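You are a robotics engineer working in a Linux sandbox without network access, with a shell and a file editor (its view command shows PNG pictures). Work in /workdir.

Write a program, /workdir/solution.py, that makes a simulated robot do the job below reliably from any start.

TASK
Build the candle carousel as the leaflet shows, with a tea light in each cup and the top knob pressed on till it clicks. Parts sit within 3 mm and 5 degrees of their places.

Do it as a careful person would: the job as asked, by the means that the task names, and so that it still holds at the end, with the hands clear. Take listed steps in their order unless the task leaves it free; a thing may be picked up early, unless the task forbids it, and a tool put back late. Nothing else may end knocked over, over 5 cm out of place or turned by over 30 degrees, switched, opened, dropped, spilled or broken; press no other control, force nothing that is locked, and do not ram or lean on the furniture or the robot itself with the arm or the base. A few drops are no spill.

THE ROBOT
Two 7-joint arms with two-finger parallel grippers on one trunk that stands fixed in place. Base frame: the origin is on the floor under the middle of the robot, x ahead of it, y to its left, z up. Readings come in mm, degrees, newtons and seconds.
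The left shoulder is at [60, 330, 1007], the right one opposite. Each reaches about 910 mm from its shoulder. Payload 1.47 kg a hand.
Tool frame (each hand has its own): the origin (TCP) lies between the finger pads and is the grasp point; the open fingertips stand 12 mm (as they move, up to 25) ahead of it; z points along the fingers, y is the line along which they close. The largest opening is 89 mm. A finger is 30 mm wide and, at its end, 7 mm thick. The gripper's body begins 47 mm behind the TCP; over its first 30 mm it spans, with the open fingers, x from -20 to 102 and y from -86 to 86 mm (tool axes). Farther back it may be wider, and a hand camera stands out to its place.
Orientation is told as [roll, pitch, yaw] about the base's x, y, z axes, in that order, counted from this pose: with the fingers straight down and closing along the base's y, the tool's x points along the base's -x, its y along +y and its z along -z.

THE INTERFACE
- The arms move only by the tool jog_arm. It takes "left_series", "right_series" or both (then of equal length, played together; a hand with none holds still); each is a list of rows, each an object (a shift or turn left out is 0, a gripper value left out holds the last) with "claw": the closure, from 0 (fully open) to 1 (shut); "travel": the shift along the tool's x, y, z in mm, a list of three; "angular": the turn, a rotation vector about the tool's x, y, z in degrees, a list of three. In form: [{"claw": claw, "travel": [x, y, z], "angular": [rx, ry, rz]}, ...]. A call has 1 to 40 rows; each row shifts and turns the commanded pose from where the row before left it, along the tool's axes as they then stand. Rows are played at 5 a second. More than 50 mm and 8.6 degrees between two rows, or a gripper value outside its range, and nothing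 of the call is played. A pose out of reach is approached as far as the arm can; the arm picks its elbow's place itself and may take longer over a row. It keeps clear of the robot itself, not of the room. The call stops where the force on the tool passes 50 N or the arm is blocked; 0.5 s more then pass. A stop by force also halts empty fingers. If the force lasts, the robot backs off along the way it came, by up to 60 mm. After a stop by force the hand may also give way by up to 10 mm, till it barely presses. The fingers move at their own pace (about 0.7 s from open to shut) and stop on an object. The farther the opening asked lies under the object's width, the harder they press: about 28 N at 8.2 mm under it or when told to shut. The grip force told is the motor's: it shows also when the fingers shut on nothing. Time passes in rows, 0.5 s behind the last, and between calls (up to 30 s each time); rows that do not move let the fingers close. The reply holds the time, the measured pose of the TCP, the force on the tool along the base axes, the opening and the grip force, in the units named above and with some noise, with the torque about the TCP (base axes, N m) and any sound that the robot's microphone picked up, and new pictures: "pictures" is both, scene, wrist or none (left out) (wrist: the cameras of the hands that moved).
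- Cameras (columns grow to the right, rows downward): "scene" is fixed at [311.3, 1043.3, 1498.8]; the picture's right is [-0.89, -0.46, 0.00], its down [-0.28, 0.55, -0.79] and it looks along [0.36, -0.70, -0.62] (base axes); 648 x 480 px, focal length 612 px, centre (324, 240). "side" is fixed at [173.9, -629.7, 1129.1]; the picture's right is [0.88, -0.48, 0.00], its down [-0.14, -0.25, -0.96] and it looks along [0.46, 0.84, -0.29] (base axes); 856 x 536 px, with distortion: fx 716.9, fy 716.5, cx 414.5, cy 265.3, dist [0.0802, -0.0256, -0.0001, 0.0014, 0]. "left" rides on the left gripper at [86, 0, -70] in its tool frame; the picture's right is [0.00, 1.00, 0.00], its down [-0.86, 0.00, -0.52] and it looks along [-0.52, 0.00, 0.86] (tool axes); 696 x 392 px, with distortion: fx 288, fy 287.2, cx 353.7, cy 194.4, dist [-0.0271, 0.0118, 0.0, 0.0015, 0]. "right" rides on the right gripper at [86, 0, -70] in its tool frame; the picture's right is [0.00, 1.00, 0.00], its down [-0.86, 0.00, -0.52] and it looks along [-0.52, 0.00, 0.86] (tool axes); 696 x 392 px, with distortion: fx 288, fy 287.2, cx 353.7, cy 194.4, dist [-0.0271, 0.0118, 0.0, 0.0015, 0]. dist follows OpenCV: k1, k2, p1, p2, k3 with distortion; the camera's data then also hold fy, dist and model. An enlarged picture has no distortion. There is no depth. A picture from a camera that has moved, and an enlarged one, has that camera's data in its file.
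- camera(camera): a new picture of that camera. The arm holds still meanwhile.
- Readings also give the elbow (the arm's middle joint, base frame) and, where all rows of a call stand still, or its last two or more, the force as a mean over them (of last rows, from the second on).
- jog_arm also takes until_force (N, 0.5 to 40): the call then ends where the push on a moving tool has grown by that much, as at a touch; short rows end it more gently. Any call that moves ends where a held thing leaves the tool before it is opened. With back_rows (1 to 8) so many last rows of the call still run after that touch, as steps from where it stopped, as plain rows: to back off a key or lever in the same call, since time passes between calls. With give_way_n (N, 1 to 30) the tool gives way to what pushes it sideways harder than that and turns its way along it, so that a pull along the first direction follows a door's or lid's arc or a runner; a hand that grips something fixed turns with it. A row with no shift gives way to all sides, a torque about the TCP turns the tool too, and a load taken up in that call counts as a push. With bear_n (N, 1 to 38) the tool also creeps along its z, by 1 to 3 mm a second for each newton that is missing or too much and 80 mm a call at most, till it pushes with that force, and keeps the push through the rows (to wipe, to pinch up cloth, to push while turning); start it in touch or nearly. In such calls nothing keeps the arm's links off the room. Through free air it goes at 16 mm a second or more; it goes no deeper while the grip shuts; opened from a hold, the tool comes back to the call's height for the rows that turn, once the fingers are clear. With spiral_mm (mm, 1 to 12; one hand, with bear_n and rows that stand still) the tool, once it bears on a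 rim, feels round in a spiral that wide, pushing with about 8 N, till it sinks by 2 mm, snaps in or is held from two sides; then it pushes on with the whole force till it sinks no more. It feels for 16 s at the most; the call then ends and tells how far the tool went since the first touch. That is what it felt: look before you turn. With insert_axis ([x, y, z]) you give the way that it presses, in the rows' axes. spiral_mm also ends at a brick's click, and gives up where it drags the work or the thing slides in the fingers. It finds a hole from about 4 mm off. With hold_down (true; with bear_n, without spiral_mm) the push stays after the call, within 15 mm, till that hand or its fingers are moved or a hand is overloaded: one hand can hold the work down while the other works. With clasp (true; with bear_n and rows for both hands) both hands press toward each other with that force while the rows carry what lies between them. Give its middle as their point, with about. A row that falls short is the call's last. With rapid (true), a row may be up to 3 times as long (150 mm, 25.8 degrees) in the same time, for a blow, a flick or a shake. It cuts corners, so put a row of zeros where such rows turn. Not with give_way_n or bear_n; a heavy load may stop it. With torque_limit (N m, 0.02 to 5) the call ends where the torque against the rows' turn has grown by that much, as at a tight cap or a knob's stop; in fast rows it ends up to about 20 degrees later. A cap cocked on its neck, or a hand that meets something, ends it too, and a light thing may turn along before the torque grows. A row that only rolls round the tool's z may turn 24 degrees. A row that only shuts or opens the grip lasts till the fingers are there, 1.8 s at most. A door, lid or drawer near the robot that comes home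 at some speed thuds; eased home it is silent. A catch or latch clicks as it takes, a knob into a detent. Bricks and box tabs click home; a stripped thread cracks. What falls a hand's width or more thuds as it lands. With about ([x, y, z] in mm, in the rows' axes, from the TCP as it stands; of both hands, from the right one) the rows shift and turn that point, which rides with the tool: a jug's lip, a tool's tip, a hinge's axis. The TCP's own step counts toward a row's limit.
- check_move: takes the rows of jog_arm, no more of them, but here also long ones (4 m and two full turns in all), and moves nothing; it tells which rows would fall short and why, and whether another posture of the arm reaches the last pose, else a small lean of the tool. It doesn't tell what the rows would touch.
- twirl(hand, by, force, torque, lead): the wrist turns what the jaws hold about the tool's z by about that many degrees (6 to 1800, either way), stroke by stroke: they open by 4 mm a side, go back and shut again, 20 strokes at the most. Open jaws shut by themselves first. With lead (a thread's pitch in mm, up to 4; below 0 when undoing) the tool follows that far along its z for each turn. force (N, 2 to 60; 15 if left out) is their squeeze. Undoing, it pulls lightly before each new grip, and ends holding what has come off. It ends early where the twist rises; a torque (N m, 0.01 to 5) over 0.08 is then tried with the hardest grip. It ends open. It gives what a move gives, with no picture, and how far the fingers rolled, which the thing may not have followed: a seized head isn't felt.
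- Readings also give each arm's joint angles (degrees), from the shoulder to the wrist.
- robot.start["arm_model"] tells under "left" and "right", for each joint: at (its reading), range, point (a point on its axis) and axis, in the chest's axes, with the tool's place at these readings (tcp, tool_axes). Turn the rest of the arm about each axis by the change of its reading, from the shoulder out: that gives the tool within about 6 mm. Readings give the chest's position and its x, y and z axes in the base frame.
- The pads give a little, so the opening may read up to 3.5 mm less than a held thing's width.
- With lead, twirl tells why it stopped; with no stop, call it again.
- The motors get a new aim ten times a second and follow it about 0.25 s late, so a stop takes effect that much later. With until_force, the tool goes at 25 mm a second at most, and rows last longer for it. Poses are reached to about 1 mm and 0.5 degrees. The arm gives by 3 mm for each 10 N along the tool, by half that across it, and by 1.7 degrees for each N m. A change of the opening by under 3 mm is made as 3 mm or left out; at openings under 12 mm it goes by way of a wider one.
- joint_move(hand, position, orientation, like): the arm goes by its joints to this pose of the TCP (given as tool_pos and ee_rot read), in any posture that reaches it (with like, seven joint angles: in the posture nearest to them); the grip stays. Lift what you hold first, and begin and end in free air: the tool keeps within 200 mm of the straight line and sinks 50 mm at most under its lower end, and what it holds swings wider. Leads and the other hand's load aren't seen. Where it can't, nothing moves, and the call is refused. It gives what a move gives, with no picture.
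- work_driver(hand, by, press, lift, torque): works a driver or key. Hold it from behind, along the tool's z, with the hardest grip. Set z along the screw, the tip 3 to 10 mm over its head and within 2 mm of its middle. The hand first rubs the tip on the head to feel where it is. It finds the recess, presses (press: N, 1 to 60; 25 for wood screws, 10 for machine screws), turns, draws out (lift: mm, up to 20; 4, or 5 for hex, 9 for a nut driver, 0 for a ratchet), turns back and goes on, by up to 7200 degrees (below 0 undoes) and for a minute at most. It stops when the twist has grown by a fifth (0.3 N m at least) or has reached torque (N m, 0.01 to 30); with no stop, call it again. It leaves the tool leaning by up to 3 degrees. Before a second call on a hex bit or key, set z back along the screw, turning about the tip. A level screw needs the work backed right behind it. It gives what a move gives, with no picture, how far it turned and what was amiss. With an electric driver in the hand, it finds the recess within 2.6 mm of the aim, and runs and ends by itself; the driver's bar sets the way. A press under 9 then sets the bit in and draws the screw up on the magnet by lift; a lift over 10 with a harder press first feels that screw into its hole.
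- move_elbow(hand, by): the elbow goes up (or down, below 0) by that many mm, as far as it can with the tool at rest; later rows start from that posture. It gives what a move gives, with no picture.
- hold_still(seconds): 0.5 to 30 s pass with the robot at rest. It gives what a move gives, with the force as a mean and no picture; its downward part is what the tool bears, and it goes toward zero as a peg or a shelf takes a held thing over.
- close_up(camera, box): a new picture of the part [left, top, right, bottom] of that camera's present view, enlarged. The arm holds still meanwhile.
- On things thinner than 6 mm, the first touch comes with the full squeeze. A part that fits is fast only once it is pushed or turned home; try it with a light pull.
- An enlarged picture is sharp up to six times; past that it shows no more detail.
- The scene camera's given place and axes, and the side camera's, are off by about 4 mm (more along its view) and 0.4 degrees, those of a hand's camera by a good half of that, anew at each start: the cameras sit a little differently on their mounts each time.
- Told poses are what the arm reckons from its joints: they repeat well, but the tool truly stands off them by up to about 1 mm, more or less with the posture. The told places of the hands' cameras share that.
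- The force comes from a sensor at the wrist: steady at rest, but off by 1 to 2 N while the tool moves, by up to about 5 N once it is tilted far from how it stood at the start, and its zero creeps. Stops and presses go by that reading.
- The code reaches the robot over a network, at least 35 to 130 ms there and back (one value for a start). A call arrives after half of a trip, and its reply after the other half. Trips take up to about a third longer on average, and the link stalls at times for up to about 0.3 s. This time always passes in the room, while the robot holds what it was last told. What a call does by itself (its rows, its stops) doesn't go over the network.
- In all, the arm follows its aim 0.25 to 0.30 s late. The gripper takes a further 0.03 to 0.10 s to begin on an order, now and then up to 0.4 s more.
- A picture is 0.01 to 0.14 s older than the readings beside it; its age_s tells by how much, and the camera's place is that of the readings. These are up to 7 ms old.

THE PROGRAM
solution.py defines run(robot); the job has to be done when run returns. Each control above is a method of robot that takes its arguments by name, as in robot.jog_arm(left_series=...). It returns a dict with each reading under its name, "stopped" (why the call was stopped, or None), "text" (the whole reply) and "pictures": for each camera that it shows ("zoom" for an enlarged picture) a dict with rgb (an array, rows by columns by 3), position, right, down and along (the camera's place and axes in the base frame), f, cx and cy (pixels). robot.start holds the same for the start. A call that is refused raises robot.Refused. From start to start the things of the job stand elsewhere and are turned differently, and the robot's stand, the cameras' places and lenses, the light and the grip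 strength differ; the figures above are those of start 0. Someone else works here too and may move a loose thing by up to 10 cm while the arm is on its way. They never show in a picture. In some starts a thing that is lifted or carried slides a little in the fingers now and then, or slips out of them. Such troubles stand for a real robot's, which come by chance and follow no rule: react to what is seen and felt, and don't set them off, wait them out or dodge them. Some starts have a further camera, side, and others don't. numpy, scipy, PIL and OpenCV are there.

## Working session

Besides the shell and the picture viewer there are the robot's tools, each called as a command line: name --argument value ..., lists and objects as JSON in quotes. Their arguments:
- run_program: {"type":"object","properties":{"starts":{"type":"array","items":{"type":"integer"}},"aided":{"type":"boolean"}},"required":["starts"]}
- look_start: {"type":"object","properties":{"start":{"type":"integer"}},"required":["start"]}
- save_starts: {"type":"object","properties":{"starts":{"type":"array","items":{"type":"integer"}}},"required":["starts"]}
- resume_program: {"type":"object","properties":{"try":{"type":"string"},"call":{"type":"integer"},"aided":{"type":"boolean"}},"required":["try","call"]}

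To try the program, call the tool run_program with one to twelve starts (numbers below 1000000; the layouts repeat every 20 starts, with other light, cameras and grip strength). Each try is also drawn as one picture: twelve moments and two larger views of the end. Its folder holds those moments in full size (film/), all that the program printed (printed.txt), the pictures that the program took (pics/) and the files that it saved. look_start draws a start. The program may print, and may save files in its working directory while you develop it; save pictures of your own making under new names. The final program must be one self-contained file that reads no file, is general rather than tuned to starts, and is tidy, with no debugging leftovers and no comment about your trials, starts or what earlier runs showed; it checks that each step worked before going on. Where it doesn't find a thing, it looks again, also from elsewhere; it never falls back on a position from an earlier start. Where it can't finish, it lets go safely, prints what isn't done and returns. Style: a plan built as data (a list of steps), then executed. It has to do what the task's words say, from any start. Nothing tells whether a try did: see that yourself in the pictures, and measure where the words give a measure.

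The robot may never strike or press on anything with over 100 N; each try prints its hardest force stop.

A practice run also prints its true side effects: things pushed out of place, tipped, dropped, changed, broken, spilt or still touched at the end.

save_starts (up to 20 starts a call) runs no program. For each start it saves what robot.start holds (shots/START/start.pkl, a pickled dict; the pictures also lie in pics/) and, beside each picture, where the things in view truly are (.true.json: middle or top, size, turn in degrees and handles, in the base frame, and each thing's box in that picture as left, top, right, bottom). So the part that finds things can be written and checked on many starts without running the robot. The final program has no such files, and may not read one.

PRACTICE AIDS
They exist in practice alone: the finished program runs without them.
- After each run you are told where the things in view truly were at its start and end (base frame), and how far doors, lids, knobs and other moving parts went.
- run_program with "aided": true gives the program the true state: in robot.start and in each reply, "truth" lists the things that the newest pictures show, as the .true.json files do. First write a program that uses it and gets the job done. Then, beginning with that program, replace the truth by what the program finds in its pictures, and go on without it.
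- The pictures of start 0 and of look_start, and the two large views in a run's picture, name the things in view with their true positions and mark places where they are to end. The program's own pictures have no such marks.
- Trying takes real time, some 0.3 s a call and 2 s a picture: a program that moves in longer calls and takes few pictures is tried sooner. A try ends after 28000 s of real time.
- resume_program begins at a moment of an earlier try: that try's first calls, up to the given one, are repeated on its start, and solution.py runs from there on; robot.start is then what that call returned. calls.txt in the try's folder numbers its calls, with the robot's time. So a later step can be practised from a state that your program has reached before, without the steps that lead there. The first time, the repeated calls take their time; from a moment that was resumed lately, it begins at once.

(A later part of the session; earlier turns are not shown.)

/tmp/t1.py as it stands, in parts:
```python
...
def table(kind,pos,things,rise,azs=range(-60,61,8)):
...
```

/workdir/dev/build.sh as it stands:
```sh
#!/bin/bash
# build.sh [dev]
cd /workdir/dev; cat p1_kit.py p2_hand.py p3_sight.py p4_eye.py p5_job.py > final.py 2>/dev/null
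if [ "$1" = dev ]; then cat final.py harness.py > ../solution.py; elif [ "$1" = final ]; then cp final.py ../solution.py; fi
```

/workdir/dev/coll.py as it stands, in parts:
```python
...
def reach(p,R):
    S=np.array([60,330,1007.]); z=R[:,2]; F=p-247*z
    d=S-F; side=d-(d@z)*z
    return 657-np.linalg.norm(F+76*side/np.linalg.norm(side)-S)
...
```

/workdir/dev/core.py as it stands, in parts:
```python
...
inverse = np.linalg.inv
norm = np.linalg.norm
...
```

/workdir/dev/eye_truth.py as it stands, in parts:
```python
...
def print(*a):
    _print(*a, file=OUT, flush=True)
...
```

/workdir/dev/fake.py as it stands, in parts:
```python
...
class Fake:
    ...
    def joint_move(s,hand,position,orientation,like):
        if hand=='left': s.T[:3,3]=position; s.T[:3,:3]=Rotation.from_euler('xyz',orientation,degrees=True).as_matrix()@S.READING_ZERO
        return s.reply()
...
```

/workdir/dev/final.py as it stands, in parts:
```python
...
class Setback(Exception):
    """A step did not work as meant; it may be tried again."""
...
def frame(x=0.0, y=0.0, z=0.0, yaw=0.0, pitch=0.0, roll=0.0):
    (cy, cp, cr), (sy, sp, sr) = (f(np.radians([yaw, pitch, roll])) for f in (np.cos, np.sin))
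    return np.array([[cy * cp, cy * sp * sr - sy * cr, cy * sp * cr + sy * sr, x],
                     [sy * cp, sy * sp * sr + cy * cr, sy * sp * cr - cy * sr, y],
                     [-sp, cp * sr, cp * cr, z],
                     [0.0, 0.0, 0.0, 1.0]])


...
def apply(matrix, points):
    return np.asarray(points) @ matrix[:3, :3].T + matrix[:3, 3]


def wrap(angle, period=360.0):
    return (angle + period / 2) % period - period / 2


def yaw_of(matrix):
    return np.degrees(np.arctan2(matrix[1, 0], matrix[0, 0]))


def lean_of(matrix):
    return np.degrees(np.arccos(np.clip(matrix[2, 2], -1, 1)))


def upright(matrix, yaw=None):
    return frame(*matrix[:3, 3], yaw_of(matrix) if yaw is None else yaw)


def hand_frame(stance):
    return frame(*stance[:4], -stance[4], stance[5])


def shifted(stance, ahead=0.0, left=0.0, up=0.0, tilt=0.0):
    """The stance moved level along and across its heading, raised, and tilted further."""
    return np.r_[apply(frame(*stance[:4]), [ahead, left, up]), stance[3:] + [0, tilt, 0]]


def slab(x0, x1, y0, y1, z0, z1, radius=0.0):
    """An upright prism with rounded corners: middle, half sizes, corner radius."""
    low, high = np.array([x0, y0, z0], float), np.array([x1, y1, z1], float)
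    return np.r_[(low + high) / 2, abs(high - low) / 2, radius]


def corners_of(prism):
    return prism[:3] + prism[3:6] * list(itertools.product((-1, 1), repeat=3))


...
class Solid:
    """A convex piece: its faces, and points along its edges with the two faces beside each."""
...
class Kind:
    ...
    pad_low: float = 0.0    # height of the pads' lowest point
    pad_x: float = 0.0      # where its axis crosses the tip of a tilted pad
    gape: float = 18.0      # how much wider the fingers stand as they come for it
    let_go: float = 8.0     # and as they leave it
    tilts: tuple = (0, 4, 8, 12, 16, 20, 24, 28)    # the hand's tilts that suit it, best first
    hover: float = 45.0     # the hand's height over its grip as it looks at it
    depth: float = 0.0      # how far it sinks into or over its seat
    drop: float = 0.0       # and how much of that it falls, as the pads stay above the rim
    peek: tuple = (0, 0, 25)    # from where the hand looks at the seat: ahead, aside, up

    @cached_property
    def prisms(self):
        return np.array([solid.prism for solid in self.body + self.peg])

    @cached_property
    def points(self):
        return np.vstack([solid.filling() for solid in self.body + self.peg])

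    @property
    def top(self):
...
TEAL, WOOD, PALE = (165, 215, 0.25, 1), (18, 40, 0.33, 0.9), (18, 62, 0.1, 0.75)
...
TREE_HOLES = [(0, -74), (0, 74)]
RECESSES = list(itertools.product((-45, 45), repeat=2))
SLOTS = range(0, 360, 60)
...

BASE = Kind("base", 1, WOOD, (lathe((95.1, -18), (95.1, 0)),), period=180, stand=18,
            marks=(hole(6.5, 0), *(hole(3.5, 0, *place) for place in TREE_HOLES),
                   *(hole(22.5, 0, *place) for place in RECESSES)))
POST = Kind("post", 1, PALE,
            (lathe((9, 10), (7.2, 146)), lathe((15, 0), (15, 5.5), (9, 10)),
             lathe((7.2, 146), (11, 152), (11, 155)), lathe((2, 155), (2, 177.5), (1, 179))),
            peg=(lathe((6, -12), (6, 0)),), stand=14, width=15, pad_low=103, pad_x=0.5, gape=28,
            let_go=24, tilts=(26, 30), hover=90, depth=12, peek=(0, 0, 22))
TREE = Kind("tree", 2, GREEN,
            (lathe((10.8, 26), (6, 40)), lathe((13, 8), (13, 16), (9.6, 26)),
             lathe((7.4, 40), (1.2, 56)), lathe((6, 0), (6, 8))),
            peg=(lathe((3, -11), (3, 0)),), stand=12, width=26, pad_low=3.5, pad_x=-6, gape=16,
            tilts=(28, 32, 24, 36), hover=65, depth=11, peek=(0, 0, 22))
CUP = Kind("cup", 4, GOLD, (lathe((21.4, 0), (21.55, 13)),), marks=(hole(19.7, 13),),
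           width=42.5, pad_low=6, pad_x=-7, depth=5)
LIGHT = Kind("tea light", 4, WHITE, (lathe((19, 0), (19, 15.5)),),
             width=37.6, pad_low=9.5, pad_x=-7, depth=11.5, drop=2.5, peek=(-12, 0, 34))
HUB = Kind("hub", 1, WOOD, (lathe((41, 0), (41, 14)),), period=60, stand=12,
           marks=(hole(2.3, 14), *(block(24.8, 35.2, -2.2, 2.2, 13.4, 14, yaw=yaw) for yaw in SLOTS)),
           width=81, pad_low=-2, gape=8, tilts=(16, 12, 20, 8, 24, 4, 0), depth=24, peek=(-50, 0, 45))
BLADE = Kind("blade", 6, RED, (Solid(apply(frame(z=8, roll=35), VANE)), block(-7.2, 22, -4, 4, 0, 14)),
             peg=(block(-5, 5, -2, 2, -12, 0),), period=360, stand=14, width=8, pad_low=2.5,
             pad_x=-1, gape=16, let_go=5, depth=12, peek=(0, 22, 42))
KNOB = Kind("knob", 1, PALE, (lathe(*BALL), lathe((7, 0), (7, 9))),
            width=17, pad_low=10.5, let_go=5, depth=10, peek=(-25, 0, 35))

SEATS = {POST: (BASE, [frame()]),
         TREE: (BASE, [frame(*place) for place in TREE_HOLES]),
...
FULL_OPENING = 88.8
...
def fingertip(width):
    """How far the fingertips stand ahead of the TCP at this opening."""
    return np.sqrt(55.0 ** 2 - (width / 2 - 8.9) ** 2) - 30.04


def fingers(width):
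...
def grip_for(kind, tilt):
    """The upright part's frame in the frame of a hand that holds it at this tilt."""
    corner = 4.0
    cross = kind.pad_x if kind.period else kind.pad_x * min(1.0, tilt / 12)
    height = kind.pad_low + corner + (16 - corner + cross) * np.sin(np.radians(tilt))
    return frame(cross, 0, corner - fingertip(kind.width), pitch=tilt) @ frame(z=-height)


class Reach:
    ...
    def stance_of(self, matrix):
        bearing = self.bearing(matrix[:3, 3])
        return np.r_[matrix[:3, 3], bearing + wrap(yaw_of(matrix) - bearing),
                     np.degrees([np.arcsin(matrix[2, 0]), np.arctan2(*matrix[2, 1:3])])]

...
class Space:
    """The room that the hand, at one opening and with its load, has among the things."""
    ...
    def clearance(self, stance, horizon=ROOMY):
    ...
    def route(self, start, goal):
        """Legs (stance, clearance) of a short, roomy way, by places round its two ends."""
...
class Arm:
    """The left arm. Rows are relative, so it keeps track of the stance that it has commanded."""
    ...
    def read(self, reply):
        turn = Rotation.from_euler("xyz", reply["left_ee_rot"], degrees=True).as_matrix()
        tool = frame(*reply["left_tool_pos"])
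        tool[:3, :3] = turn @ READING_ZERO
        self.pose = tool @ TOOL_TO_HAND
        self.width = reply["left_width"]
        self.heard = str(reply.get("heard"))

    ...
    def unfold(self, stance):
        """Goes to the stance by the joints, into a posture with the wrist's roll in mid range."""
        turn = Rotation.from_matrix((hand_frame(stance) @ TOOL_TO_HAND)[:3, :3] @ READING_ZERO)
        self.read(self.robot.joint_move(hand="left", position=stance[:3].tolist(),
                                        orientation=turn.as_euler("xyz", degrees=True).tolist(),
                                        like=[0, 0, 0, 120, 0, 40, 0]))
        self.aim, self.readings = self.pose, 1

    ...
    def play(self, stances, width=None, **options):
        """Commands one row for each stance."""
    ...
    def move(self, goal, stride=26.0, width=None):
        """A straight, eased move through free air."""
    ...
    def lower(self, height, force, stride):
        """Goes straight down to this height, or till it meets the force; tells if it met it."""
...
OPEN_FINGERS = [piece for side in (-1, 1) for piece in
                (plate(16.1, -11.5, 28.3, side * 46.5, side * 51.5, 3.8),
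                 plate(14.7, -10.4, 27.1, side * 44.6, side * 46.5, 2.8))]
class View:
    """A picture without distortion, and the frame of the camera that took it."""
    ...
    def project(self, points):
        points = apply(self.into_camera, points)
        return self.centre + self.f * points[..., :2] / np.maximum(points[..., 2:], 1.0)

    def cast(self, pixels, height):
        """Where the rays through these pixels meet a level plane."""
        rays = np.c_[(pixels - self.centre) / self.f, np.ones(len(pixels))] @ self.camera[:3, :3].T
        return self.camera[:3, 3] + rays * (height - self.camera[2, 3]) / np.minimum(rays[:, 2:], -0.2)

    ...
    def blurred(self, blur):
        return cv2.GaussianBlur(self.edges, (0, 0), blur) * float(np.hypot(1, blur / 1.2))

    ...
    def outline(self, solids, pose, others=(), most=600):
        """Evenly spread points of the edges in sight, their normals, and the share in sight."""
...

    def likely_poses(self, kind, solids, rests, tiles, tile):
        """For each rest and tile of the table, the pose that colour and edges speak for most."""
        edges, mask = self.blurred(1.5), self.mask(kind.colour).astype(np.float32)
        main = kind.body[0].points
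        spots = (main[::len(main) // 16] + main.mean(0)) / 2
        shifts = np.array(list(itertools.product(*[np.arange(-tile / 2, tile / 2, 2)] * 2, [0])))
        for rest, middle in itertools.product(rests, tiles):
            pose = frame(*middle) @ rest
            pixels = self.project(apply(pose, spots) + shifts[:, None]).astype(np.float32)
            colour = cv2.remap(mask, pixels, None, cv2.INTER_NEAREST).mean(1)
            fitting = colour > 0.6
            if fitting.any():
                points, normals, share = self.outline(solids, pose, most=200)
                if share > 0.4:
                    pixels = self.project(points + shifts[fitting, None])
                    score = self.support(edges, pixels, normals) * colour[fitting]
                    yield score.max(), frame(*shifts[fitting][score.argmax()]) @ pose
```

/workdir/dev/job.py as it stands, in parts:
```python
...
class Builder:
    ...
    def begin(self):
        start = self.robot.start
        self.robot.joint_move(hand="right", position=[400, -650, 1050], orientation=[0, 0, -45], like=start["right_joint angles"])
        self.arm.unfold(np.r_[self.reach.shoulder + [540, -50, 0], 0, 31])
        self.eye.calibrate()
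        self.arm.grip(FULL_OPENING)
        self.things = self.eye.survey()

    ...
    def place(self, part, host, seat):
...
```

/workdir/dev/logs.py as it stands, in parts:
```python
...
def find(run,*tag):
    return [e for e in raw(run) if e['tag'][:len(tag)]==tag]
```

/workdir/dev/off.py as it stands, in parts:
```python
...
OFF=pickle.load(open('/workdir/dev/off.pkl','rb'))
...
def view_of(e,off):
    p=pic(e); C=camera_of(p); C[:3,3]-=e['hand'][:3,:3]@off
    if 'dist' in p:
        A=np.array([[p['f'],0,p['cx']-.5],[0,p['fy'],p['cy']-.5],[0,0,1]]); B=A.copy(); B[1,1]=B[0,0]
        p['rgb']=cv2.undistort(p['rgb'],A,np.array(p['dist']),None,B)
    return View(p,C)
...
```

```bash
cd /workdir/dev; python - <<'E'
s=open('p1_kit.py').read()
i=s.index('SEATS = {POST')
s=s[:i]+'''LEAFLET = (POST, TREE, CUP, LIGHT, HUB, BLADE, KNOB)
SEATS = {POST: (BASE, [frame()]),
         TREE: (BASE, [frame(*place) for place in TREE_HOLES]),
         CUP: (BASE, [frame(*place, -CUP.depth) for place in RECESSES]),
         LIGHT: (CUP, [frame(z=1.5)]),
         HUB: (POST, [frame(z=155, yaw=30)]),
         BLADE: (HUB, [frame(z=14, yaw=yaw) @ frame(x=30) for yaw in SLOTS]),
         KNOB: (HUB, [frame(z=14)])}


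@dataclass(eq=False)
class Thing:
    """A part in the room. Its place is given in the frame of its host: a part or the arm."""
    kind: Kind
    place: np.ndarray
    host: object = None
    seat: "Seat" = None

    @property
    def pose(self):
        return self.place if self.host is None else self.host.pose @ self.place

    @property
    def position(self):
        return self.pose[:3, 3]

    @property
    def middle(self):
        return apply(self.pose, self.kind.prisms[0, :3])

    def put(self, pose):
        self.place = pose if self.host is None else inverse(self.host.pose) @ pose

    def hand_to(self, host):
        pose, self.host, self.seat = self.pose, host, None
        self.put(pose)


@dataclass(frozen=True)
class Seat:
    """One of the places on a host where a part of this kind belongs."""
    kind: Kind
    host: Thing
    number: int

    @property
    def pose(self):
        return self.host.pose @ SEATS[self.kind][1][self.number]

    def holds(self, thing):
        off = inverse(self.pose) @ thing.pose
        turn = abs(yaw_of(off)) if self.kind is BLADE else 0
        return norm(off[:3, 3]) < self.kind.slack[0] and max(lean_of(off), turn) < self.kind.slack[1]

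    def take(self, thing):
        spin = yaw_of(inverse(self.pose) @ thing.pose) if self.kind is HUB else 0
        thing.host, thing.seat = self.host, self
        thing.put(self.pose @ frame(yaw=spin))


class Scene(list):
    """The things whose places are known."""

    def of(self, kind):
        return [thing for thing in self if thing.kind is kind]

    def seated(self, kind):
        return [thing for thing in self.of(kind) if thing.seat or kind is BASE]

    def loose(self, kind):
        return [thing for thing in self.of(kind) if thing.host is None]

    def free_seats(self, kind):
        host_kind, places = SEATS[kind]
        seats = [Seat(kind, host, n) for host in self.seated(host_kind) for n in range(len(places))]
        return [seat for seat in seats if all(thing.seat != seat for thing in self)]

    def settle(self, thing):
        """Takes a part for seated if it stands at a free seat, else for loose."""
        thing.hand_to(None)
        for seat in self.free_seats(thing.kind):
            if seat.holds(thing):
                seat.take(thing)

    def forget(self, thing):
        for guest in [guest for guest in self if guest.host is thing]:
            self.forget(guest)
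        self.remove(thing)
'''
s=s.replace('''    peek: tuple = (0, 0, 25)    # from where the hand looks at the seat: ahead, aside, up
''','''    peek: tuple = (0, 0, 25)    # from where the hand looks at the seat: ahead, aside, up
    play: tuple = (0.3, 0.0)    # how far it may tilt and turn where it stands
    slack: tuple = (2.2, 4.5)   # how far it may seem shifted and tilted when it is seated
''')
s=s.replace("period=180, stand=18,","period=180, play=(0.3, 0.5),")
s=s.replace("depth=24, peek=(-50, 0, 45))","depth=24, peek=(-50, 0, 45),\n           play=(1, 3))")
s=s.replace("depth=12, peek=(0, 22, 42))","depth=12, peek=(0, 22, 42), play=(1.5, 2), slack=(2.2, 7))")
s=s.replace("depth=10, peek=(-25, 0, 35))","depth=10, peek=(-25, 0, 35), slack=(5, 15))")
open('p1_kit.py','w').write(s)

s=open('p3_sight.py').read()
i=s.index('    def likely_poses')
s=s[:i]+'''    def likely_poses(self, kind, poses, tile, others):
        """For each pose, the shift within a tile that colour and edges speak for most."""
        edges, mask = self.blurred(1.5), self.mask(kind.colour).astype(np.float32)
        main = kind.body[0].points
        spots = (main[::len(main) // 16] + main.mean(0)) / 2
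        shifts = np.array(list(itertools.product(*[np.arange(-tile / 2, tile / 2, 2)] * 2, [0])))
        for pose in poses:
            pixels = self.project(apply(pose, spots) + shifts[:, None]).astype(np.float32)
            colour = cv2.remap(mask, pixels, None, cv2.INTER_NEAREST).mean(1)
            fitting = colour > 0.5
            if fitting.any():
                points, normals, share = self.outline(kind.body + kind.marks, pose, others, most=200)
                if share > 0.3:
                    pixels = self.project(points + shifts[fitting, None])
                    score = self.support(edges, pixels, normals) * colour[fitting]
                    yield score.max(), frame(*shifts[fitting][score.argmax()]) @ pose


'''
open('p3_sight.py','w').write(s)
E
cat > p4_eye.py <<'E'
def camera_frame(picture):
    camera = frame(*picture["position"])
    axes = np.c_[picture["right"], picture["down"], picture["along"]]
    camera[:3, :3] = Rotation.from_matrix(axes).as_matrix()
    return camera


def largest_patch(mask):
    """The convex hull of the largest patch in the mask, in pixels."""
    mask = cv2.morphologyEx(mask, cv2.MORPH_OPEN, np.ones((3, 3)))
    patches = cv2.findContours(mask, cv2.RETR_EXTERNAL, cv2.CHAIN_APPROX_SIMPLE)[0]
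    if not patches:
        raise Setback("the kit is not in sight")
    return cv2.convexHull(max(patches, key=cv2.contourArea))[:, 0]


class Eye:
    """The camera on the left hand. It finds the parts and measures where they are."""
    SEEN, FOUND, MOST_ZOOM, TILE = 0.36, 0.42, 5, 40

    def __init__(self, robot, arm, scene):
        self.robot, self.arm, self.scene = robot, arm, scene
        self.lens = robot.start["pictures"]["left"]
        self.mount = self.told_mount = inverse(arm.pose) @ camera_frame(self.lens)

    def view(self, points=None):
        """A new picture: enlarged round these points, or the whole."""
        whole = View(self.lens, self.arm.pose @ self.mount)
        pixels = np.clip([[0, 0], whole.size] if points is None else whole.project(points), 0, whole.size)
        half = whole.size / 2 * max(*np.ptp(pixels, axis=0) / whole.size, 1 / self.MOST_ZOOM)
        middle = np.clip((pixels.min(0) + pixels.max(0)) / 2, half, whole.size - half)
        box = np.r_[middle - half, middle + half].astype(int).tolist()
        picture = self.robot.close_up(camera="left", box=box)["pictures"]["zoom"]
        self.arm.pose = camera_frame(picture) @ inverse(self.told_mount)
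        return View(picture, self.arm.pose @ self.mount)

    def calibrate(self):
        """Corrects the camera's place on the hand by where it sees the open fingers."""
        view = self.view(apply(self.arm.pose, corners_of(slab(-20, 20, -58, 58, -16, 30))))
        hand = self.arm.pose
        seen, support = view.fit(OPEN_FINGERS, hand, np.array([2.5, 2.5, 2.5, 0, 0, 0]), hand)
        if (support or 0) < 0.2:
            raise Setback("the fingers are not seen clearly")
        self.mount = inverse(seen) @ hand @ self.mount

    def cover(self, but=None):
        """What may hide a part from the camera."""
        pads = [Solid(corners_of(prism)) for prism in fingers(self.arm.width)]
        return [(pads, self.arm.pose)] + [(t.kind.body, t.pose) for t in self.scene if t is not but]

    def measure(self, thing, tilt=None):
        """Corrects a thing's pose by a close-up. Gives the edges' support, None if it is hidden."""
        kind, held = thing.kind, thing.host is self.arm
        solids = kind.body + kind.marks + (kind.peg if held else ())
        around = np.vstack([corners_of(prism + [0, 0, 0, 8, 8, 0, 0]) for prism in kind.prisms])
        view = self.view(apply(thing.pose, around))
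        if held:
            axes = thing.pose @ frame(z=kind.pad_low + 6)
            spread = np.array([1, 0.6, 1, 1.5, 2, 0.7 if kind.period else 0])
            wide = spread * 4
        else:
            axes, tilt = thing.pose, tilt or kind.play[0]
            spread = np.array([1.5, 1.5, 1, tilt, tilt, kind.play[1]])
            wide = spread * [4, 4, 2, 2, 2, 3]
        others = self.cover(but=thing)
        pose, support = view.fit(solids, thing.pose, spread, axes, others)
        if support is not None:
            other_pose, other_support = view.fit(solids, thing.pose, wide, axes, others)
            if (other_support or 0) > support + 0.05:
                pose, support = other_pose, other_support
            if support >= self.SEEN:
                thing.put(pose)
        return support

    def sees(self, thing, tilt=None):
        return (self.measure(thing, tilt) or 0) >= self.SEEN

    def survey(self):
        """Checks on the known parts that are in sight, and searches for those not known."""
        whole = self.view()
        mat = largest_patch(whole.mask(TEAL))
        if not self.scene:
            self.find_base(whole, mat)
        for kind in LEAFLET:
            for thing in self.scene.of(kind):
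                support = self.measure(thing, tilt=2 if thing.seat else None)
                if support is not None and support < self.SEEN:
                    self.scene.forget(thing)
                elif support is not None:
                    self.scene.settle(thing)
            if len(self.scene.of(kind)) < kind.count:
                self.search(kind, whole, mat)

    def find_base(self, whole, mat):
        """The base is the largest wooden disc on the mat; its size tells how far off it is."""
        on_mat = cv2.fillConvexPoly(np.zeros(whole.size[::-1], np.uint8), mat, 1)
        level = whole.camera[2, 3] - 100
        rim = whole.cast(largest_patch(whole.mask(WOOD) * on_mat), level)
        middle, radius = cv2.minEnclosingCircle(rim[:, :2].astype(np.float32))
        eye = whole.camera[:3, 3]
        middle = eye + (np.r_[middle, level] - eye) * BASE.prisms[0, 6] / radius
        view = self.view(middle + corners_of(BASE.prisms[0]) * 1.15)
        spread, poses = np.array([4, 4, 8, 0.3, 0.3, 10]), [frame(*middle, yaw) for yaw in range(-60, 91, 30)]
        pose, support = max((view.fit(BASE.body + BASE.marks, pose, spread, pose) for pose in poses),
                            key=lambda fit: fit[1] or 0)
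        base = Thing(BASE, upright(pose))
        if (self.measure(base) or 0) < self.FOUND:
            raise Setback("the base is not found")
        self.scene.append(base)

    def tiles(self, whole, mat):
        """Middles of tiles that cover the mat and what lies round it, on the mat or on the base."""
        base = self.scene.of(BASE)[0]
        top, bottom = base.position[2], apply(base.pose, BASE.points)[:, 2].min()
        corners = whole.cast(mat, bottom)
        grid = [np.arange(low - 60, high + 60, self.TILE) for low, high in zip(corners.min(0), corners.max(0))]
        places = np.array(list(itertools.product(*grid[:2])))
        return np.c_[places, np.where(norm(places - base.position[:2], axis=1) < BASE.prisms[0, 6], top, bottom)]

    def search(self, kind, whole, mat):
        """Takes a close look at the likeliest places of the missing parts of a kind."""
        missing, cover = kind.count - len(self.scene.of(kind)), self.cover()
        yaws = np.arange(0, kind.period or 1, 10)
        poses = [frame(x, y, z + kind.stand, yaw) for x, y, z in self.tiles(whole, mat) for yaw in yaws]
        guesses = [*whole.likely_poses(kind, poses, self.TILE, cover),
                   *whole.likely_poses(kind, [seat.pose for seat in self.scene.free_seats(kind)], 4, cover)]
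        guesses.sort(key=lambda guess: -guess[0])
        candidates = []
        for score, pose in guesses:
            thing = Thing(kind, pose)
            if len(candidates) > missing + 3 or (len(candidates) >= missing and score < 0.7 * guesses[0][0]):
                break
            if all(norm(thing.middle - other.middle) > 20 for other in candidates + self.scene.of(kind)):
                candidates.append(thing)
        supports = {thing: self.measure(thing) or 0 for thing in candidates}
        for thing in sorted(candidates, key=supports.get, reverse=True)[:missing]:
            if supports[thing] >= self.FOUND:
                self.scene.append(thing)
                self.scene.settle(thing)


E
cat > p5_job.py <<'E'
# ---------------------------------------------------------------------------- the job

LOOKOUTS = ((540, -50, 0), (530, -200, 20), (530, 110, 20), (470, -50, 30))
PROBES = [(0, 0), (0, 0)] + [(radius * np.cos(turn), radius * np.sin(turn)) for radius, turn in
                             zip(np.linspace(0.9, 1.8, 7), np.arange(7) * 2.4)]


class Builder:
    """Carries out the steps of the plan. A step that is already done is passed over."""

    def __init__(self, robot):
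        self.robot, self.scene, self.arm = robot, Scene(), Arm(robot)
        self.reach, self.eye = self.arm.reach, Eye(robot, self.arm, self.scene)
        self.lookouts = [np.r_[self.reach.shoulder + offset, 0, 31, 0] for offset in LOOKOUTS]
        self.clicked = None

    @property
    def held(self):
        return next((thing for thing in self.scene if thing.host is self.arm), None)

    def space(self, width, without=(), load=None):
        things = [t for t in self.scene if t is not self.held and t not in without]
        return Space(self.reach, things, width, load)

    def seat_space(self, seat):
        """The room for the hand as it lets go at this seat."""
        kind, without = seat.kind, [seat.host] + self.scene.loose(seat.kind)
        return self.space(kind.width + kind.let_go, without + [seat.host.host] * (kind is not LIGHT))

    def travel(self, goal):
        space = self.space(self.arm.width, load=self.held)
        if space.clearance(self.arm.stance) < 1:
            self.arm.move(shifted(self.arm.stance, up=30), stride=6)
        for stance, room in space.route(self.arm.stance, goal):
            self.arm.move(stance, stride=max(8.0, 1.85 * room))

    def best_stance(self, kind, pose, grip, space, rise):
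        """The roomiest stance that holds a part of this kind upright at this pose, and its ease."""
        bearing = self.reach.bearing(pose[:3, 3])
        if kind.period:
            turns = wrap(yaw_of(pose) + np.arange(0, 360, kind.period) - bearing)
        else:
            turns = np.arange(-160, 161, 4)
        best_ease, best = -np.inf, None
        for turn in sorted(turns, key=abs):
            cost = 0 if kind.period else abs(turn) / 80
            if best_ease >= Space.ROOMY - cost:
                break
            stance = self.reach.stance_of(upright(pose, bearing + turn) @ inverse(grip))
            ease = space.ease([shifted(stance, up=up) for up in np.linspace(0, rise, 3)]) - cost
            if ease > best_ease:
                best_ease, best = ease, stance
        return best_ease, best

    def next_seat(self, kind):
        """Far seats come first; the fan is kept in balance by filling opposite slots in turn."""
        seats = self.scene.free_seats(kind)
        if kind is BLADE:
            numbers = [seat.number for seat in seats]
            seats = [seat for seat in seats if (seat.number + 3) % 6 not in numbers] or seats
        return max(seats, key=lambda seat: norm(seat.pose[:3, 3] - self.reach.shoulder))

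    def choose(self, seat):
        """The part to take for this seat, and the hand's tilt that leaves room at both ends."""
        kind, options = seat.kind, []
        for rank, tilt in enumerate(kind.tilts):
            grip = grip_for(kind, tilt)
            placing = self.best_stance(kind, seat.pose, grip, self.seat_space(seat), kind.depth + 20)[0]
            for part in self.scene.loose(kind):
                space = self.space(kind.width + kind.gape, [part])
                ease = min(placing, self.best_stance(kind, part.pose, grip, space, kind.hover)[0])
                cost = 0.4 * rank + norm(part.position - seat.pose[:3, 3]) / 100
                if ease >= 1:
                    options.append((min(ease, 8) - cost, part, tilt))
        if not options:
            raise Setback(f"no {kind.name} is found that the hand has room to take")
        return max(options, key=lambda option: option[0])[1:]

    def pick(self, part, tilt):
        kind, arm = part.kind, self.arm
        grip, opening = grip_for(kind, tilt), min(kind.width + kind.gape, FULL_OPENING)
        for _ in range(3):
            expected = part.position
            stance = self.best_stance(kind, part.pose, grip, self.space(opening, [part]), kind.hover)[1]
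            self.travel(shifted(stance, up=kind.hover))
            arm.grip(opening)
            if not self.eye.sees(part):
                raise Setback(f"the {kind.name} is no longer where it was")
            if norm(part.position - expected) < 6:
                break
        part.put(upright(part.pose, None if kind is BLADE else stance[3]) if not kind.period or kind is BLADE
                 else upright(part.pose, stance[3] + wrap(yaw_of(part.pose) - stance[3], kind.period)))
        stance, expected = self.reach.stance_of(part.pose @ inverse(grip)), part.position
        arm.move(shifted(stance, up=kind.top - kind.pad_low + 8), stride=14)
        taken = (not arm.lower(stance[2], force=8, stride=5)
                 and self.eye.sees(part) and norm(part.position - expected) < 4)
        if taken:
            arm.grip(kind.width - 9)
        if not taken or not self.grips(kind):
            arm.grip(opening)
            arm.move(shifted(arm.stance, up=kind.hover), stride=8)
            raise Setback(f"the {kind.name} is not between the fingers")
        part.hand_to(arm)
        part.place[1, 3] = 0
        arm.move(shifted(arm.stance, up=16), stride=4)
        arm.move(shifted(arm.stance, up=29), stride=14)
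        self.eye.measure(part)

    def grips(self, kind):
        return abs(self.arm.width - kind.width) < 3.5

    def peek(self, part, seat):
        """Brings the part near its seat, measures both, and gives the stance that seats it."""
        kind = part.kind
        stance = self.best_stance(kind, seat.pose, part.place, self.seat_space(seat), kind.depth + 20)[1]
        (ahead, aside, up), space = kind.peek, self.space(self.arm.width, load=part)
        peeks = [shifted(stance, ahead, side * aside, up, tilt) for tilt in (0, 6, 12) for side in (1, -1)]
        self.travel(max(peeks, key=lambda peek: min(space.ease([peek]), 6)))
        if not self.eye.sees(part) or not self.eye.sees(seat.host):
            raise Setback(f"the {kind.name} or its seat is not seen")
        yaw = yaw_of(hand_frame(stance) @ part.place)
        if kind.period:
            yaw += wrap(yaw_of(seat.pose) - yaw, kind.period)
        target = frame(*apply(seat.pose, kind.tip), yaw) @ frame(*-kind.tip)
        return self.reach.stance_of(target @ inverse(part.place))

    def insert(self, part, stance):
        """Lowers the part into its seat and tells if it went in; if not, lifts it off again."""
        kind, arm = part.kind, self.arm
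        entry = shifted(stance, up=kind.depth + 3)
        arm.move(shifted(entry, up=7), stride=10)
        arm.move(entry, stride=4)
        home = stance[2] + kind.drop
        for force in (5, 10):
            arm.lower(home - (0 if kind.drop else force + 4), force, stride=1.5)
            if arm.height - home < 1.5:
                break
        if arm.height - home < 0.4 * kind.depth:
            return True
        arm.move(shifted(entry, up=7), stride=4)
        return False

    def release(self, part, seat):
        kind, arm = part.kind, self.arm
        arm.grip(min(kind.width + kind.let_go, FULL_OPENING))
        seat.take(part)
        arm.move(shifted(arm.stance, up=max(kind.top - kind.pad_low + 12, 30)), stride=10)
        self.eye.measure(seat.host)
        if not self.eye.sees(part, tilt=2):
            raise Setback(f"the {kind.name} is not seen in its seat")
        self.scene.settle(part)
        if not part.seat:
            raise Setback(f"the {kind.name} does not sit well")

    def prepare(self, step):
        """Takes the right arm out of the way and the left one over the table."""
        park = self.reach.shoulder * [1, -1, 1] + [340, -320, 43]
        self.robot.joint_move(hand="right", position=park.tolist(), orientation=[0, 0, -45],
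                              like=self.robot.start["right_joint angles"])
        self.arm.unfold(self.lookouts[0])
        self.arm.grip(FULL_OPENING)
        self.eye.calibrate()

    def survey(self, step):
        """Looks over the mat, from further places too while a part is missing."""
        if self.held and self.grips(self.held.kind):
            return
        if self.held:
            self.scene.forget(self.held)
        for lookout in self.lookouts:
            self.travel(lookout)
            self.arm.grip(FULL_OPENING)
            self.eye.survey()
            if all(len(self.scene.of(kind)) == kind.count for kind in LEAFLET):
                break

    def fit(self, step):
        if len(self.scene.seated(step.kind)) >= step.number:
            return
        seat = self.next_seat(step.kind)
        if not self.held:
            self.pick(*self.choose(seat))
        part = self.held
        for probe in PROBES:
            if self.insert(part, shifted(self.peek(part, seat), *probe)):
                return self.release(part, seat)
        raise Setback(f"the {step.kind.name} does not go into its seat")

    def press(self, step):
        """Pushes the knob down with the shut fingertips, harder and harder, till it clicks."""
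        knob, arm = self.scene.seated(KNOB)[0], self.arm
        if knob is self.clicked:
            return
        grip = frame(z=-KNOB.top - fingertip(0))
        stance = self.best_stance(KNOB, knob.pose, grip, self.space(0, [knob]), 20)[1]
        self.travel(shifted(stance, up=20))
        arm.grip(0)
        arm.move(shifted(stance, up=6), stride=6)
        for force in (15, 28, 40):
            arm.lower(stance[2] - 1.4 * force, force, stride=1.5)
            if "snap" in arm.heard:
                self.clicked = knob
                break
        arm.move(shifted(stance, up=30), stride=8)
        if knob is not self.clicked:
            raise Setback("the knob has not clicked")

    def inspect(self, step):
        self.survey(step)
        for kind in LEAFLET:
            if len(self.scene.seated(kind)) < kind.count:
                raise Setback(f"a {kind.name} is not in its seat")

    def withdraw(self, step):
        self.travel(shifted(self.lookouts[0], ahead=-60, up=40))


@dataclass(frozen=True)
class Step:
    action: str
    kind: Kind = None
    number: int = 1

    def __str__(self):
        return f"{self.action} {self.kind.name} {self.number}" if self.kind else self.action


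PLAN = [Step("prepare"),
        Step("survey"),
        *(Step("fit", kind, n + 1) for kind in LEAFLET for n in range(kind.count)),
        Step("press", KNOB),
        Step("inspect"),
        Step("withdraw")]
MOST_SETBACKS = 5


def run(robot):
    """Works through the plan. After a setback it looks over the mat again and goes on."""
    builder, setbacks, index = Builder(robot), Counter(), 0
    while index < len(PLAN):
        step = PLAN[index]
        try:
            getattr(builder, step.action)(step)
            index += 1
        except (Setback, robot.Refused) as setback:
            print(f"{step}: {setback}")
            setbacks[step] += 1
            if setbacks[step] > MOST_SETBACKS:
                print("Not done:", ", ".join(str(step) for step in PLAN[index:]))
                return
            index = min(index, PLAN.index(Step("survey")))
    print("The carousel is built, and its knob has clicked.")
E
./build.sh; cat > t12.py <<'E'
# offline survey on logged whole pictures, zooms made by cropping
from off import *
import final
class R:
    def __init__(s,e,off):
        s.e=e; v=view_of(e,np.zeros(3)); s.v=v; p=pic(e); p['rgb']=(v.rgb*255).astype(np.uint8); s.p=p; s.n=0
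        s.start={'pictures':{'left':p}}
    def close_up(s,camera,box):
        l,t,r,b=box; k=696/(r-l); p=dict(s.p); s.n+=1
        k=min(k,1.6)
        p['rgb']=cv2.resize(s.p['rgb'][t:b,l:r],None,fx=k,fy=k,interpolation=cv2.INTER_CUBIC); p['f']*=k; p['cx']=(p['cx']-l)*k; p['cy']=(p['cy']-t)*k
        return {'pictures':{'zoom':p}}
class A: width=88.8
def one(r,k=0):
    e=find(r,'survey')[k]; rob=R(e,OFF[r]); arm=A(); arm.pose=e['hand']; sc=Scene(); eye=Eye(rob,arm,sc); eye.mount=frame(*-OFF[r])@eye.mount
    t=time.time(); eye.survey()
    print(r,'time',round(time.time()-t,1),'pics',rob.n,Counter(t.kind.name for t in sc))
    return sc
if __name__=='__main__':
    for t in one(sys.argv[1],int(sys.argv[2])): print(t.kind.name,t.position,round(yaw_of(t.pose)),round(lean_of(t.pose),1),t.seat and t.seat.number)
E
python t12.py 011_start0 0
```

```text
011_start0 time 28.6 pics 25 Counter({'blade': 6, 'cup': 4, 'tea light': 4, 'tree': 2, 'base': 1, 'post': 1, 'hub': 1, 'knob': 1})
base [726.87 248.63 745.72] 0 0.0 None
post [798.35  91.97 740.57] 0 0.0 None
tree [797.83 -49.66 739.13] 0 0.1 None
tree [797.31  15.33 739.77] 0 0.1 None
cup [706.93 -51.02 728.04] 0 0.0 None
cup [706.87  23.89 727.83] 0 0.0 None
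cup [ 707.12 -126.46  727.74] 0 0.0 None
cup [706.64  99.23 728.04] 0 0.0 None
tea light [ 617.12 -126.3   727.96] 0 0.1 None
tea light [617.12  23.83 727.96] 0 0.1 None
tea light [617.12 -50.98 728.28] 0 0.1 None
tea light [616.99  98.85 727.84] 0 0.1 None
hub [696.51 602.55 739.55] 30 0.4 None
blade [582.2  461.02 741.65] -1 1.0 None
blade [582.05 393.26 741.68] -1 0.7 None
blade [711.64 529.3  741.83] -1 2.2 None
blade [582.31 528.79 741.55] -1 1.2 None
blade [711.72 461.41 741.72] 0 2.2 None
blade [710.91 393.93 741.54] -1 0.8 None
knob [589.04 248.66 727.58] 0 0.0 None
```

```bash
cd /workdir/dev; cat > t13.py <<'E'
from t12 import *
from multiprocessing import Pool
TRUE={'post':[(795,95,740)],'tree':[(795,17,738),(795,-47,738)],'cup':[(705,y,726) for y in (100,25,-50,-125)],'tea light':[(615,y,726) for y in (100,25,-50,-125)],'hub':[(695,605,738)],'blade':[(x,y,740) for x in (580.1,710.1) for y in (395,463,531)],'knob':[(587,250,726)],'base':[(725,250,744)]}
def f(r):
    try: sc=one(r)
    except Setback as e: print(r,e); return
    w=max((min(norm(t.position-p) for p in TRUE[t.kind.name]),t.kind.name) for t in sc); print('   worst',w, 'base',sc[0].position,flush=True)
if __name__=='__main__':
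    Pool(2).map(f,RUNS[1:],1)
E
timeout 560 python t13.py
```

```text
012_start1 time 25.1 pics 25 Counter({'blade': 6, 'cup': 4, 'tea light': 4, 'tree': 2, 'base': 1, 'post': 1, 'hub': 1, 'knob': 1})
   worst (np.float64(2.8109430434877027), 'post') base [725.07 249.08 745.26]
012_start2 time 27.3 pics 25 Counter({'blade': 6, 'cup': 4, 'tea light': 4, 'tree': 2, 'base': 1, 'post': 1, 'hub': 1, 'knob': 1})
   worst (np.float64(3.5607199887917593), 'cup') base [723.48 249.52 744.19]
013_start3 time 28.5 pics 25 Counter({'blade': 6, 'cup': 4, 'tea light': 4, 'tree': 2, 'base': 1, 'post': 1, 'hub': 1, 'knob': 1})
   worst (np.float64(2.5836262149437625), 'post') base [724.63 249.4  744.48]
013_start4 time 28.7 pics 24 Counter({'blade': 6, 'cup': 4, 'tea light': 4, 'tree': 2, 'base': 1, 'post': 1, 'hub': 1, 'knob': 1})
   worst (np.float64(2.590789120599156), 'tree') base [725.59 250.61 744.1 ]
013_start5 time 26.8 pics 26 Counter({'blade': 6, 'cup': 4, 'tea light': 4, 'tree': 2, 'base': 1, 'post': 1, 'hub': 1, 'knob': 1})
   worst (np.float64(2.1729829408847756), 'blade') base [723.99 250.45 743.49]
013_start6 time 24.9 pics 25 Counter({'blade': 6, 'cup': 4, 'tea light': 4, 'tree': 2, 'base': 1, 'post': 1, 'hub': 1, 'knob': 1})
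   worst (np.float64(3.7233683213811344), 'tree') base [724.73 248.22 745.53]
014_start8 time 27.3 pics 23 Counter({'blade': 6, 'cup': 4, 'tea light': 4, 'tree': 2, 'base': 1, 'post': 1, 'hub': 1, 'knob': 1})
   worst (np.float64(2.6769863070037205), 'cup') base [724.95 250.45 745.11]
013_start7 time 28.0 pics 25 Counter({'blade': 6, 'cup': 4, 'tea light': 4, 'tree': 2, 'base': 1, 'post': 1, 'hub': 1, 'knob': 1})
   worst (np.float64(3.207340050812952), 'post') base [725.74 249.21 744.89]
014_start9 time 27.9 pics 26 Counter({'blade': 6, 'cup': 4, 'tea light': 4, 'tree': 2, 'base': 1, 'post': 1, 'hub': 1, 'knob': 1})
   worst (np.float64(2.961842682075258), 'post') base [725.89 249.5  745.39]
014_start10 time 31.5 pics 24 Counter({'blade': 6, 'cup': 4, 'tea light': 4, 'tree': 2, 'base': 1, 'post': 1, 'hub': 1, 'knob': 1})
   worst (np.float64(2.6695614201672293), 'hub') base [724.67 248.82 745.29]
014_start11 time 27.7 pics 25 Counter({'blade': 6, 'cup': 4, 'tea light': 4, 'tree': 2, 'base': 1, 'post': 1, 'hub': 1, 'knob': 1})
   worst (np.float64(3.200360424842187), 'blade') base [723.   250.1  742.72]
014_start12 time 27.2 pics 25 Counter({'blade': 6, 'cup': 4, 'tea light': 4, 'tree': 2, 'base': 1, 'post': 1, 'hub': 1, 'knob': 1})
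   worst (np.float64(2.580863720496032), 'post') base [724.14 249.13 743.67]
014_start13 time 27.8 pics 25 Counter({'blade': 6, 'cup': 4, 'tea light': 4, 'tree': 2, 'base': 1, 'post': 1, 'hub': 1, 'knob': 1})
   worst (np.float64(2.1750608260605078), 'blade') base [724.17 250.37 743.98]
014_start14 time 29.5 pics 25 Counter({'blade': 6, 'cup': 4, 'tea light': 4, 'tree': 2, 'base': 1, 'post': 1, 'hub': 1, 'knob': 1})
   worst (np.float64(1.903607196954848), 'blade') base [724.39 249.84 743.75]
014_start15 time 27.5 pics 24 Counter({'blade': 6, 'cup': 4, 'tea light': 4, 'tree': 2, 'base': 1, 'post': 1, 'hub': 1, 'knob': 1})
   worst (np.float64(3.036041068583399), 'blade') base [724.87 249.58 745.05]
014_start16 time 29.6 pics 24 Counter({'blade': 6, 'cup': 4, 'tea light': 4, 'tree': 2, 'base': 1, 'post': 1, 'hub': 1, 'knob': 1})
   worst (np.float64(3.5270134518678735), 'cup') base [725.38 250.25 746.28]
014_start17 time 29.4 pics 24 Counter({'blade': 6, 'cup': 4, 'tea light': 4, 'tree': 2, 'base': 1, 'post': 1, 'hub': 1, 'knob': 1})
   worst (np.float64(3.479469602752148), 'cup') base [725.42 251.33 744.65]
014_start18 time 28.8 pics 25 Counter({'blade': 6, 'cup': 4, 'tea light': 4, 'tree': 2, 'base': 1, 'post': 1, 'hub': 1, 'knob': 1})
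   worst (np.float64(3.507645886105483), 'hub') base [724.37 248.58 745.29]
014_start19 time 27.0 pics 24 Counter({'blade': 6, 'cup': 4, 'tea light': 4, 'tree': 2, 'base': 1, 'post': 1, 'hub': 1, 'knob': 1})
   worst (np.float64(2.9958999268925157), 'blade') base [723.6  250.39 743.6 ]
```

```bash
cd /workdir/dev; (python t12.py 014_start8 1 > /tmp/a.txt &  python t12.py 014_start9 1 > /tmp/b.txt; wait); cat /tmp/a.txt /tmp/b.txt
```

```text
014_start8 time 30.2 pics 24 Counter({'blade': 6, 'tea light': 4, 'cup': 3, 'tree': 2, 'base': 1, 'post': 1, 'hub': 1, 'knob': 1})
base [724.66 250.74 744.87] 0 0.0 None
post [724.66 250.74 744.87] 0 0.0 0
tree [724.33 324.74 744.91] 0 0.0 1
tree [724.99 176.74 744.84] 0 0.0 0
cup [718.87  38.26 727.14] 0 0.0 None
cup [ 704.77 -123.08  726.72] 0 0.0 None
cup [769.86 205.95 739.84] 0 0.0 2
tea light [615.08 -48.88 727.09] 0 0.1 None
tea light [ 615.12 -123.42  727.22] 0 0.1 None
tea light [615.07  26.21 727.44] 0 0.1 None
tea light [615.08 100.91 727.29] 0 0.1 None
hub [694.96 606.22 738.54] 30 0.1 None
blade [580.51 464.02 740.87] -2 0.9 None
blade [580.48 395.83 740.85] -1 0.5 None
blade [580.74 532.08 740.93] -2 1.2 None
blade [709.83 532.1  741.04] -1 1.7 None
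blade [709.59 463.93 740.94] -1 1.3 None
blade [709.04 395.91 740.87] -1 0.6 None
knob [587.06 250.65 726.8 ] 0 0.0 None
014_start9 time 26.5 pics 25 Counter({'blade': 6, 'tea light': 4, 'tree': 2, 'base': 1, 'post': 1, 'cup': 1, 'hub': 1, 'knob': 1})
base [726.17 249.59 744.51] 89 0.0 None
post [726.17 249.59 744.51] 89 0.0 0
tree [723.   322.42 756.27] 0 0.0 None
tree [723.03 179.27 756.38] 0 0.0 None
cup [681.92 295.33 739.55] 89 0.0 3
tea light [770.47 203.9  744.69] 0 0.0 None
tea light [680.44 205.83 744.36] 0 0.0 None
tea light [ 680.73 -122.1   726.86] 0 0.1 None
tea light [770.69 297.28 744.92] 0 0.0 None
hub [695.94 606.1  738.3 ] 30 0.3 None
blade [581.12 463.59 740.41] -1 1.1 None
blade [581.13 395.38 740.41] -1 0.7 None
blade [581.27 531.9  740.56] -2 1.4 None
blade [711.37 531.89 740.61] -1 2.2 None
blade [711.34 463.69 740.45] -1 2.1 None
blade [710.69 395.33 740.36] -1 1.4 None
knob [587.5  249.81 726.33] 0 0.0 None
```

```bash
cd /workdir/dev; cat > harness.py <<'E'


# ============================================================ development harness (not part of the final program)
import pickle, time, sys, traceback
np.set_printoptions(precision=1, suppress=True, linewidth=200)
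LOG, OUT, STATE = [], open('out.txt', 'w'), {'clock': 0, 'truth': None, 'pic': None, 'reply': None}
_print = print
def log(*a):
    _print(f"[{STATE['clock']:6.1f} #{STATE.get('n', 0)}]", *a, file=OUT, flush=True)
def print(*a):
    log("PRINT", *a); _print(f"[{STATE['clock']:.0f}]", *a)
CENTRE = {"post": ("carousel post", [0, 0, 83.5]), "tree": ("wooden tree", [0, 0, 22.5]), "cup": ("candle cup", [0, 0, 6.5]),
          "tea light": ("tea light", [0, 0, 8]), "hub": ("fan hub", [0, 0, 7]), "blade": ("fan blade", [38, 0, 4]), "knob": ("knob", [0, 0, 11]), "base": ("base", [0, 0, -9])}

class Spy:
    def __init__(s, robot): s.robot, s.start, s.Refused = robot, robot.start, robot.Refused
    def __getattr__(s, name):
        def call(**k):
            r = getattr(s.robot, name)(**k)
            STATE['n'] = STATE.get('n', 0) + 1
            STATE['clock'] = r.get('clock', STATE['clock'])
            if r.get('pictures'): STATE['pic'], STATE['truth'] = next(iter(r['pictures'].values())), r.get('truth')
            if name == 'jog_arm': STATE['reply'] = r
            if r.get('heard'): log('      HEARD', r['heard'])
            if r.get('stopped') and 'as much as was asked' not in r['stopped']: log('      STOPPED', r['stopped'])
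            return r
        return call

def wrapm(cls, name):
    def deco(f):
        old = getattr(cls, name)
        setattr(cls, name, lambda self, *a, **k: f(old, self, *a, **k))
    return deco

def snapshot(eye):
    ix = {id(t): i for i, t in enumerate(eye.scene)}
    return [(t.kind.name, t.place.copy(), "hand" if t.host is eye.arm else ix.get(id(t.host)), t.seat and t.seat.number) for t in eye.scene]

def record(eye, tag, **k):
    pic = dict(STATE['pic']); pic['rgb'] = cv2.imencode('.jpg', pic['rgb'][:, :, ::-1], [cv2.IMWRITE_JPEG_QUALITY, 95, cv2.IMWRITE_JPEG_SAMPLING_FACTOR, cv2.IMWRITE_JPEG_SAMPLING_FACTOR_444])[1]
    LOG.append(dict(tag=tag, pic=pic, hand=eye.arm.pose, mount=eye.mount, width=eye.arm.width, truth=STATE['truth'], clock=STATE['clock'], n=STATE['n'], things=snapshot(eye), **k))

@wrapm(Eye, 'view')
def _(old, eye, points=None):
    v = old(eye, points)
    if points is None: record(eye, ('whole',))
    return v

@wrapm(Eye, 'calibrate')
def _(old, eye):
    old(eye); record(eye, ('fingers',)); log('mount shift', (eye.mount - eye.told_mount)[:3, 3], 'told', eye.told_mount[:3, 3])

@wrapm(Eye, 'measure')
def _(old, eye, thing, *a, **k):
    f = sys._getframe(2); names = []
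    while f and len(names) < 8: names.append(f.f_code.co_name); f = f.f_back
    who = next((n for n in names if n in ('pick', 'peek', 'release', 'search', 'survey', 'find_base', 'press', 'turn_up', 'set_down', 'regrip')), '?')
    before = thing.pose; q = old(eye, thing, *a, **k); T = thing.pose
    U = upright(eye.arm.pose)[:3, :3]
    d = np.r_[(T[:3, 3] - before[:3, 3]) @ U, Rotation.from_matrix(T[:3, :3] @ before[:3, :3].T).as_rotvec(degrees=True) @ U]
    extra = ''
    if thing.seat: off = inverse(thing.seat.pose) @ T; extra = f' seat-off {off[:3, 3]} lean {lean_of(off):.1f} yaw {yaw_of(off):.1f}'
    name, c = CENTRE.get(thing.kind.name, ('zzz', 0))
    tr = [t for t in STATE['truth'] or [] if name in t['name']]
    if tr:
        t = min(tr, key=lambda t: norm(apply(T, c) - t['centre']))
        if norm(apply(T, c) - t['centre']) < 30: extra += f" truth-mine {(t['centre'] - apply(T, c)) @ U} tilt {t['tilt']}"
    log(f"    see#{len(LOG)} {who} {thing.kind.name}{' held' if thing.host is eye.arm else ''} q={q if q is None else round(float(q), 2)} at {T[:3, 3]} lean {lean_of(T):.1f} d {d}{extra}")
    record(eye, (who, thing.kind.name), before=before, after=T, q=q, index=next((i for i, t in enumerate(eye.scene) if t is thing), None), held=thing.host is eye.arm)
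    return q

@wrapm(Arm, 'lower')
def _(old, arm, height, force, stride):
    aim = arm.aim[:3, 3].copy(); met = old(arm, height, force, stride); r = STATE['reply']
    log(f"    lower {force} N met {met} z {arm.height:.1f} gap {arm.height - STATE.get('home', height):.1f} side {(arm.pose[:3, 3] - aim)[:2] @ upright(arm.pose)[:2, :2]} F {np.array(r['left_ft_force'])} w {arm.width}")
    return met

@wrapm(Arm, 'grip')
def _(old, arm, width):
    old(arm, width)
    if abs(arm.width - width) > 2: log(f"    grip {width:.1f} -> {arm.width} F {STATE['reply']['left_gripper_force']}")

@wrapm(Space, 'route')
def _(old, space, a, b):
    t = time.process_time(); legs = old(space, a, b)
    log('    route to', b, np.array([r for _, r in legs]), f'{time.process_time() - t:.1f}s'); return legs

@wrapm(Builder, 'pick')
def _(old, b, part, *a):
    log('PICK', part.kind.name, part.position, a if np.ndim(a[0]) == 0 else ''); STATE.pop('home', None); return old(b, part, *a)

@wrapm(Builder, 'insert')
def _(old, b, part, stance):
    STATE['home'] = stance[2] + part.kind.drop; log('  INSERT', part.kind.name, stance); ok = old(b, part, stance); STATE.pop('home')
    log('  INSERTED' if ok else '  JAMMED', part.kind.name); return ok

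_run = run
def run(robot):
    try:
        _run(Spy(robot))
    except Exception:
        log(traceback.format_exc()); raise
    finally:
        log('END cpu', round(time.process_time()))
        pickle.dump(LOG, open('log.pkl', 'wb'))
E
./build.sh dev; python -c "
import sys; sys.path.insert(0,'/workdir'); import solution"; rm -f out.txt
```

```text
(no output)
```

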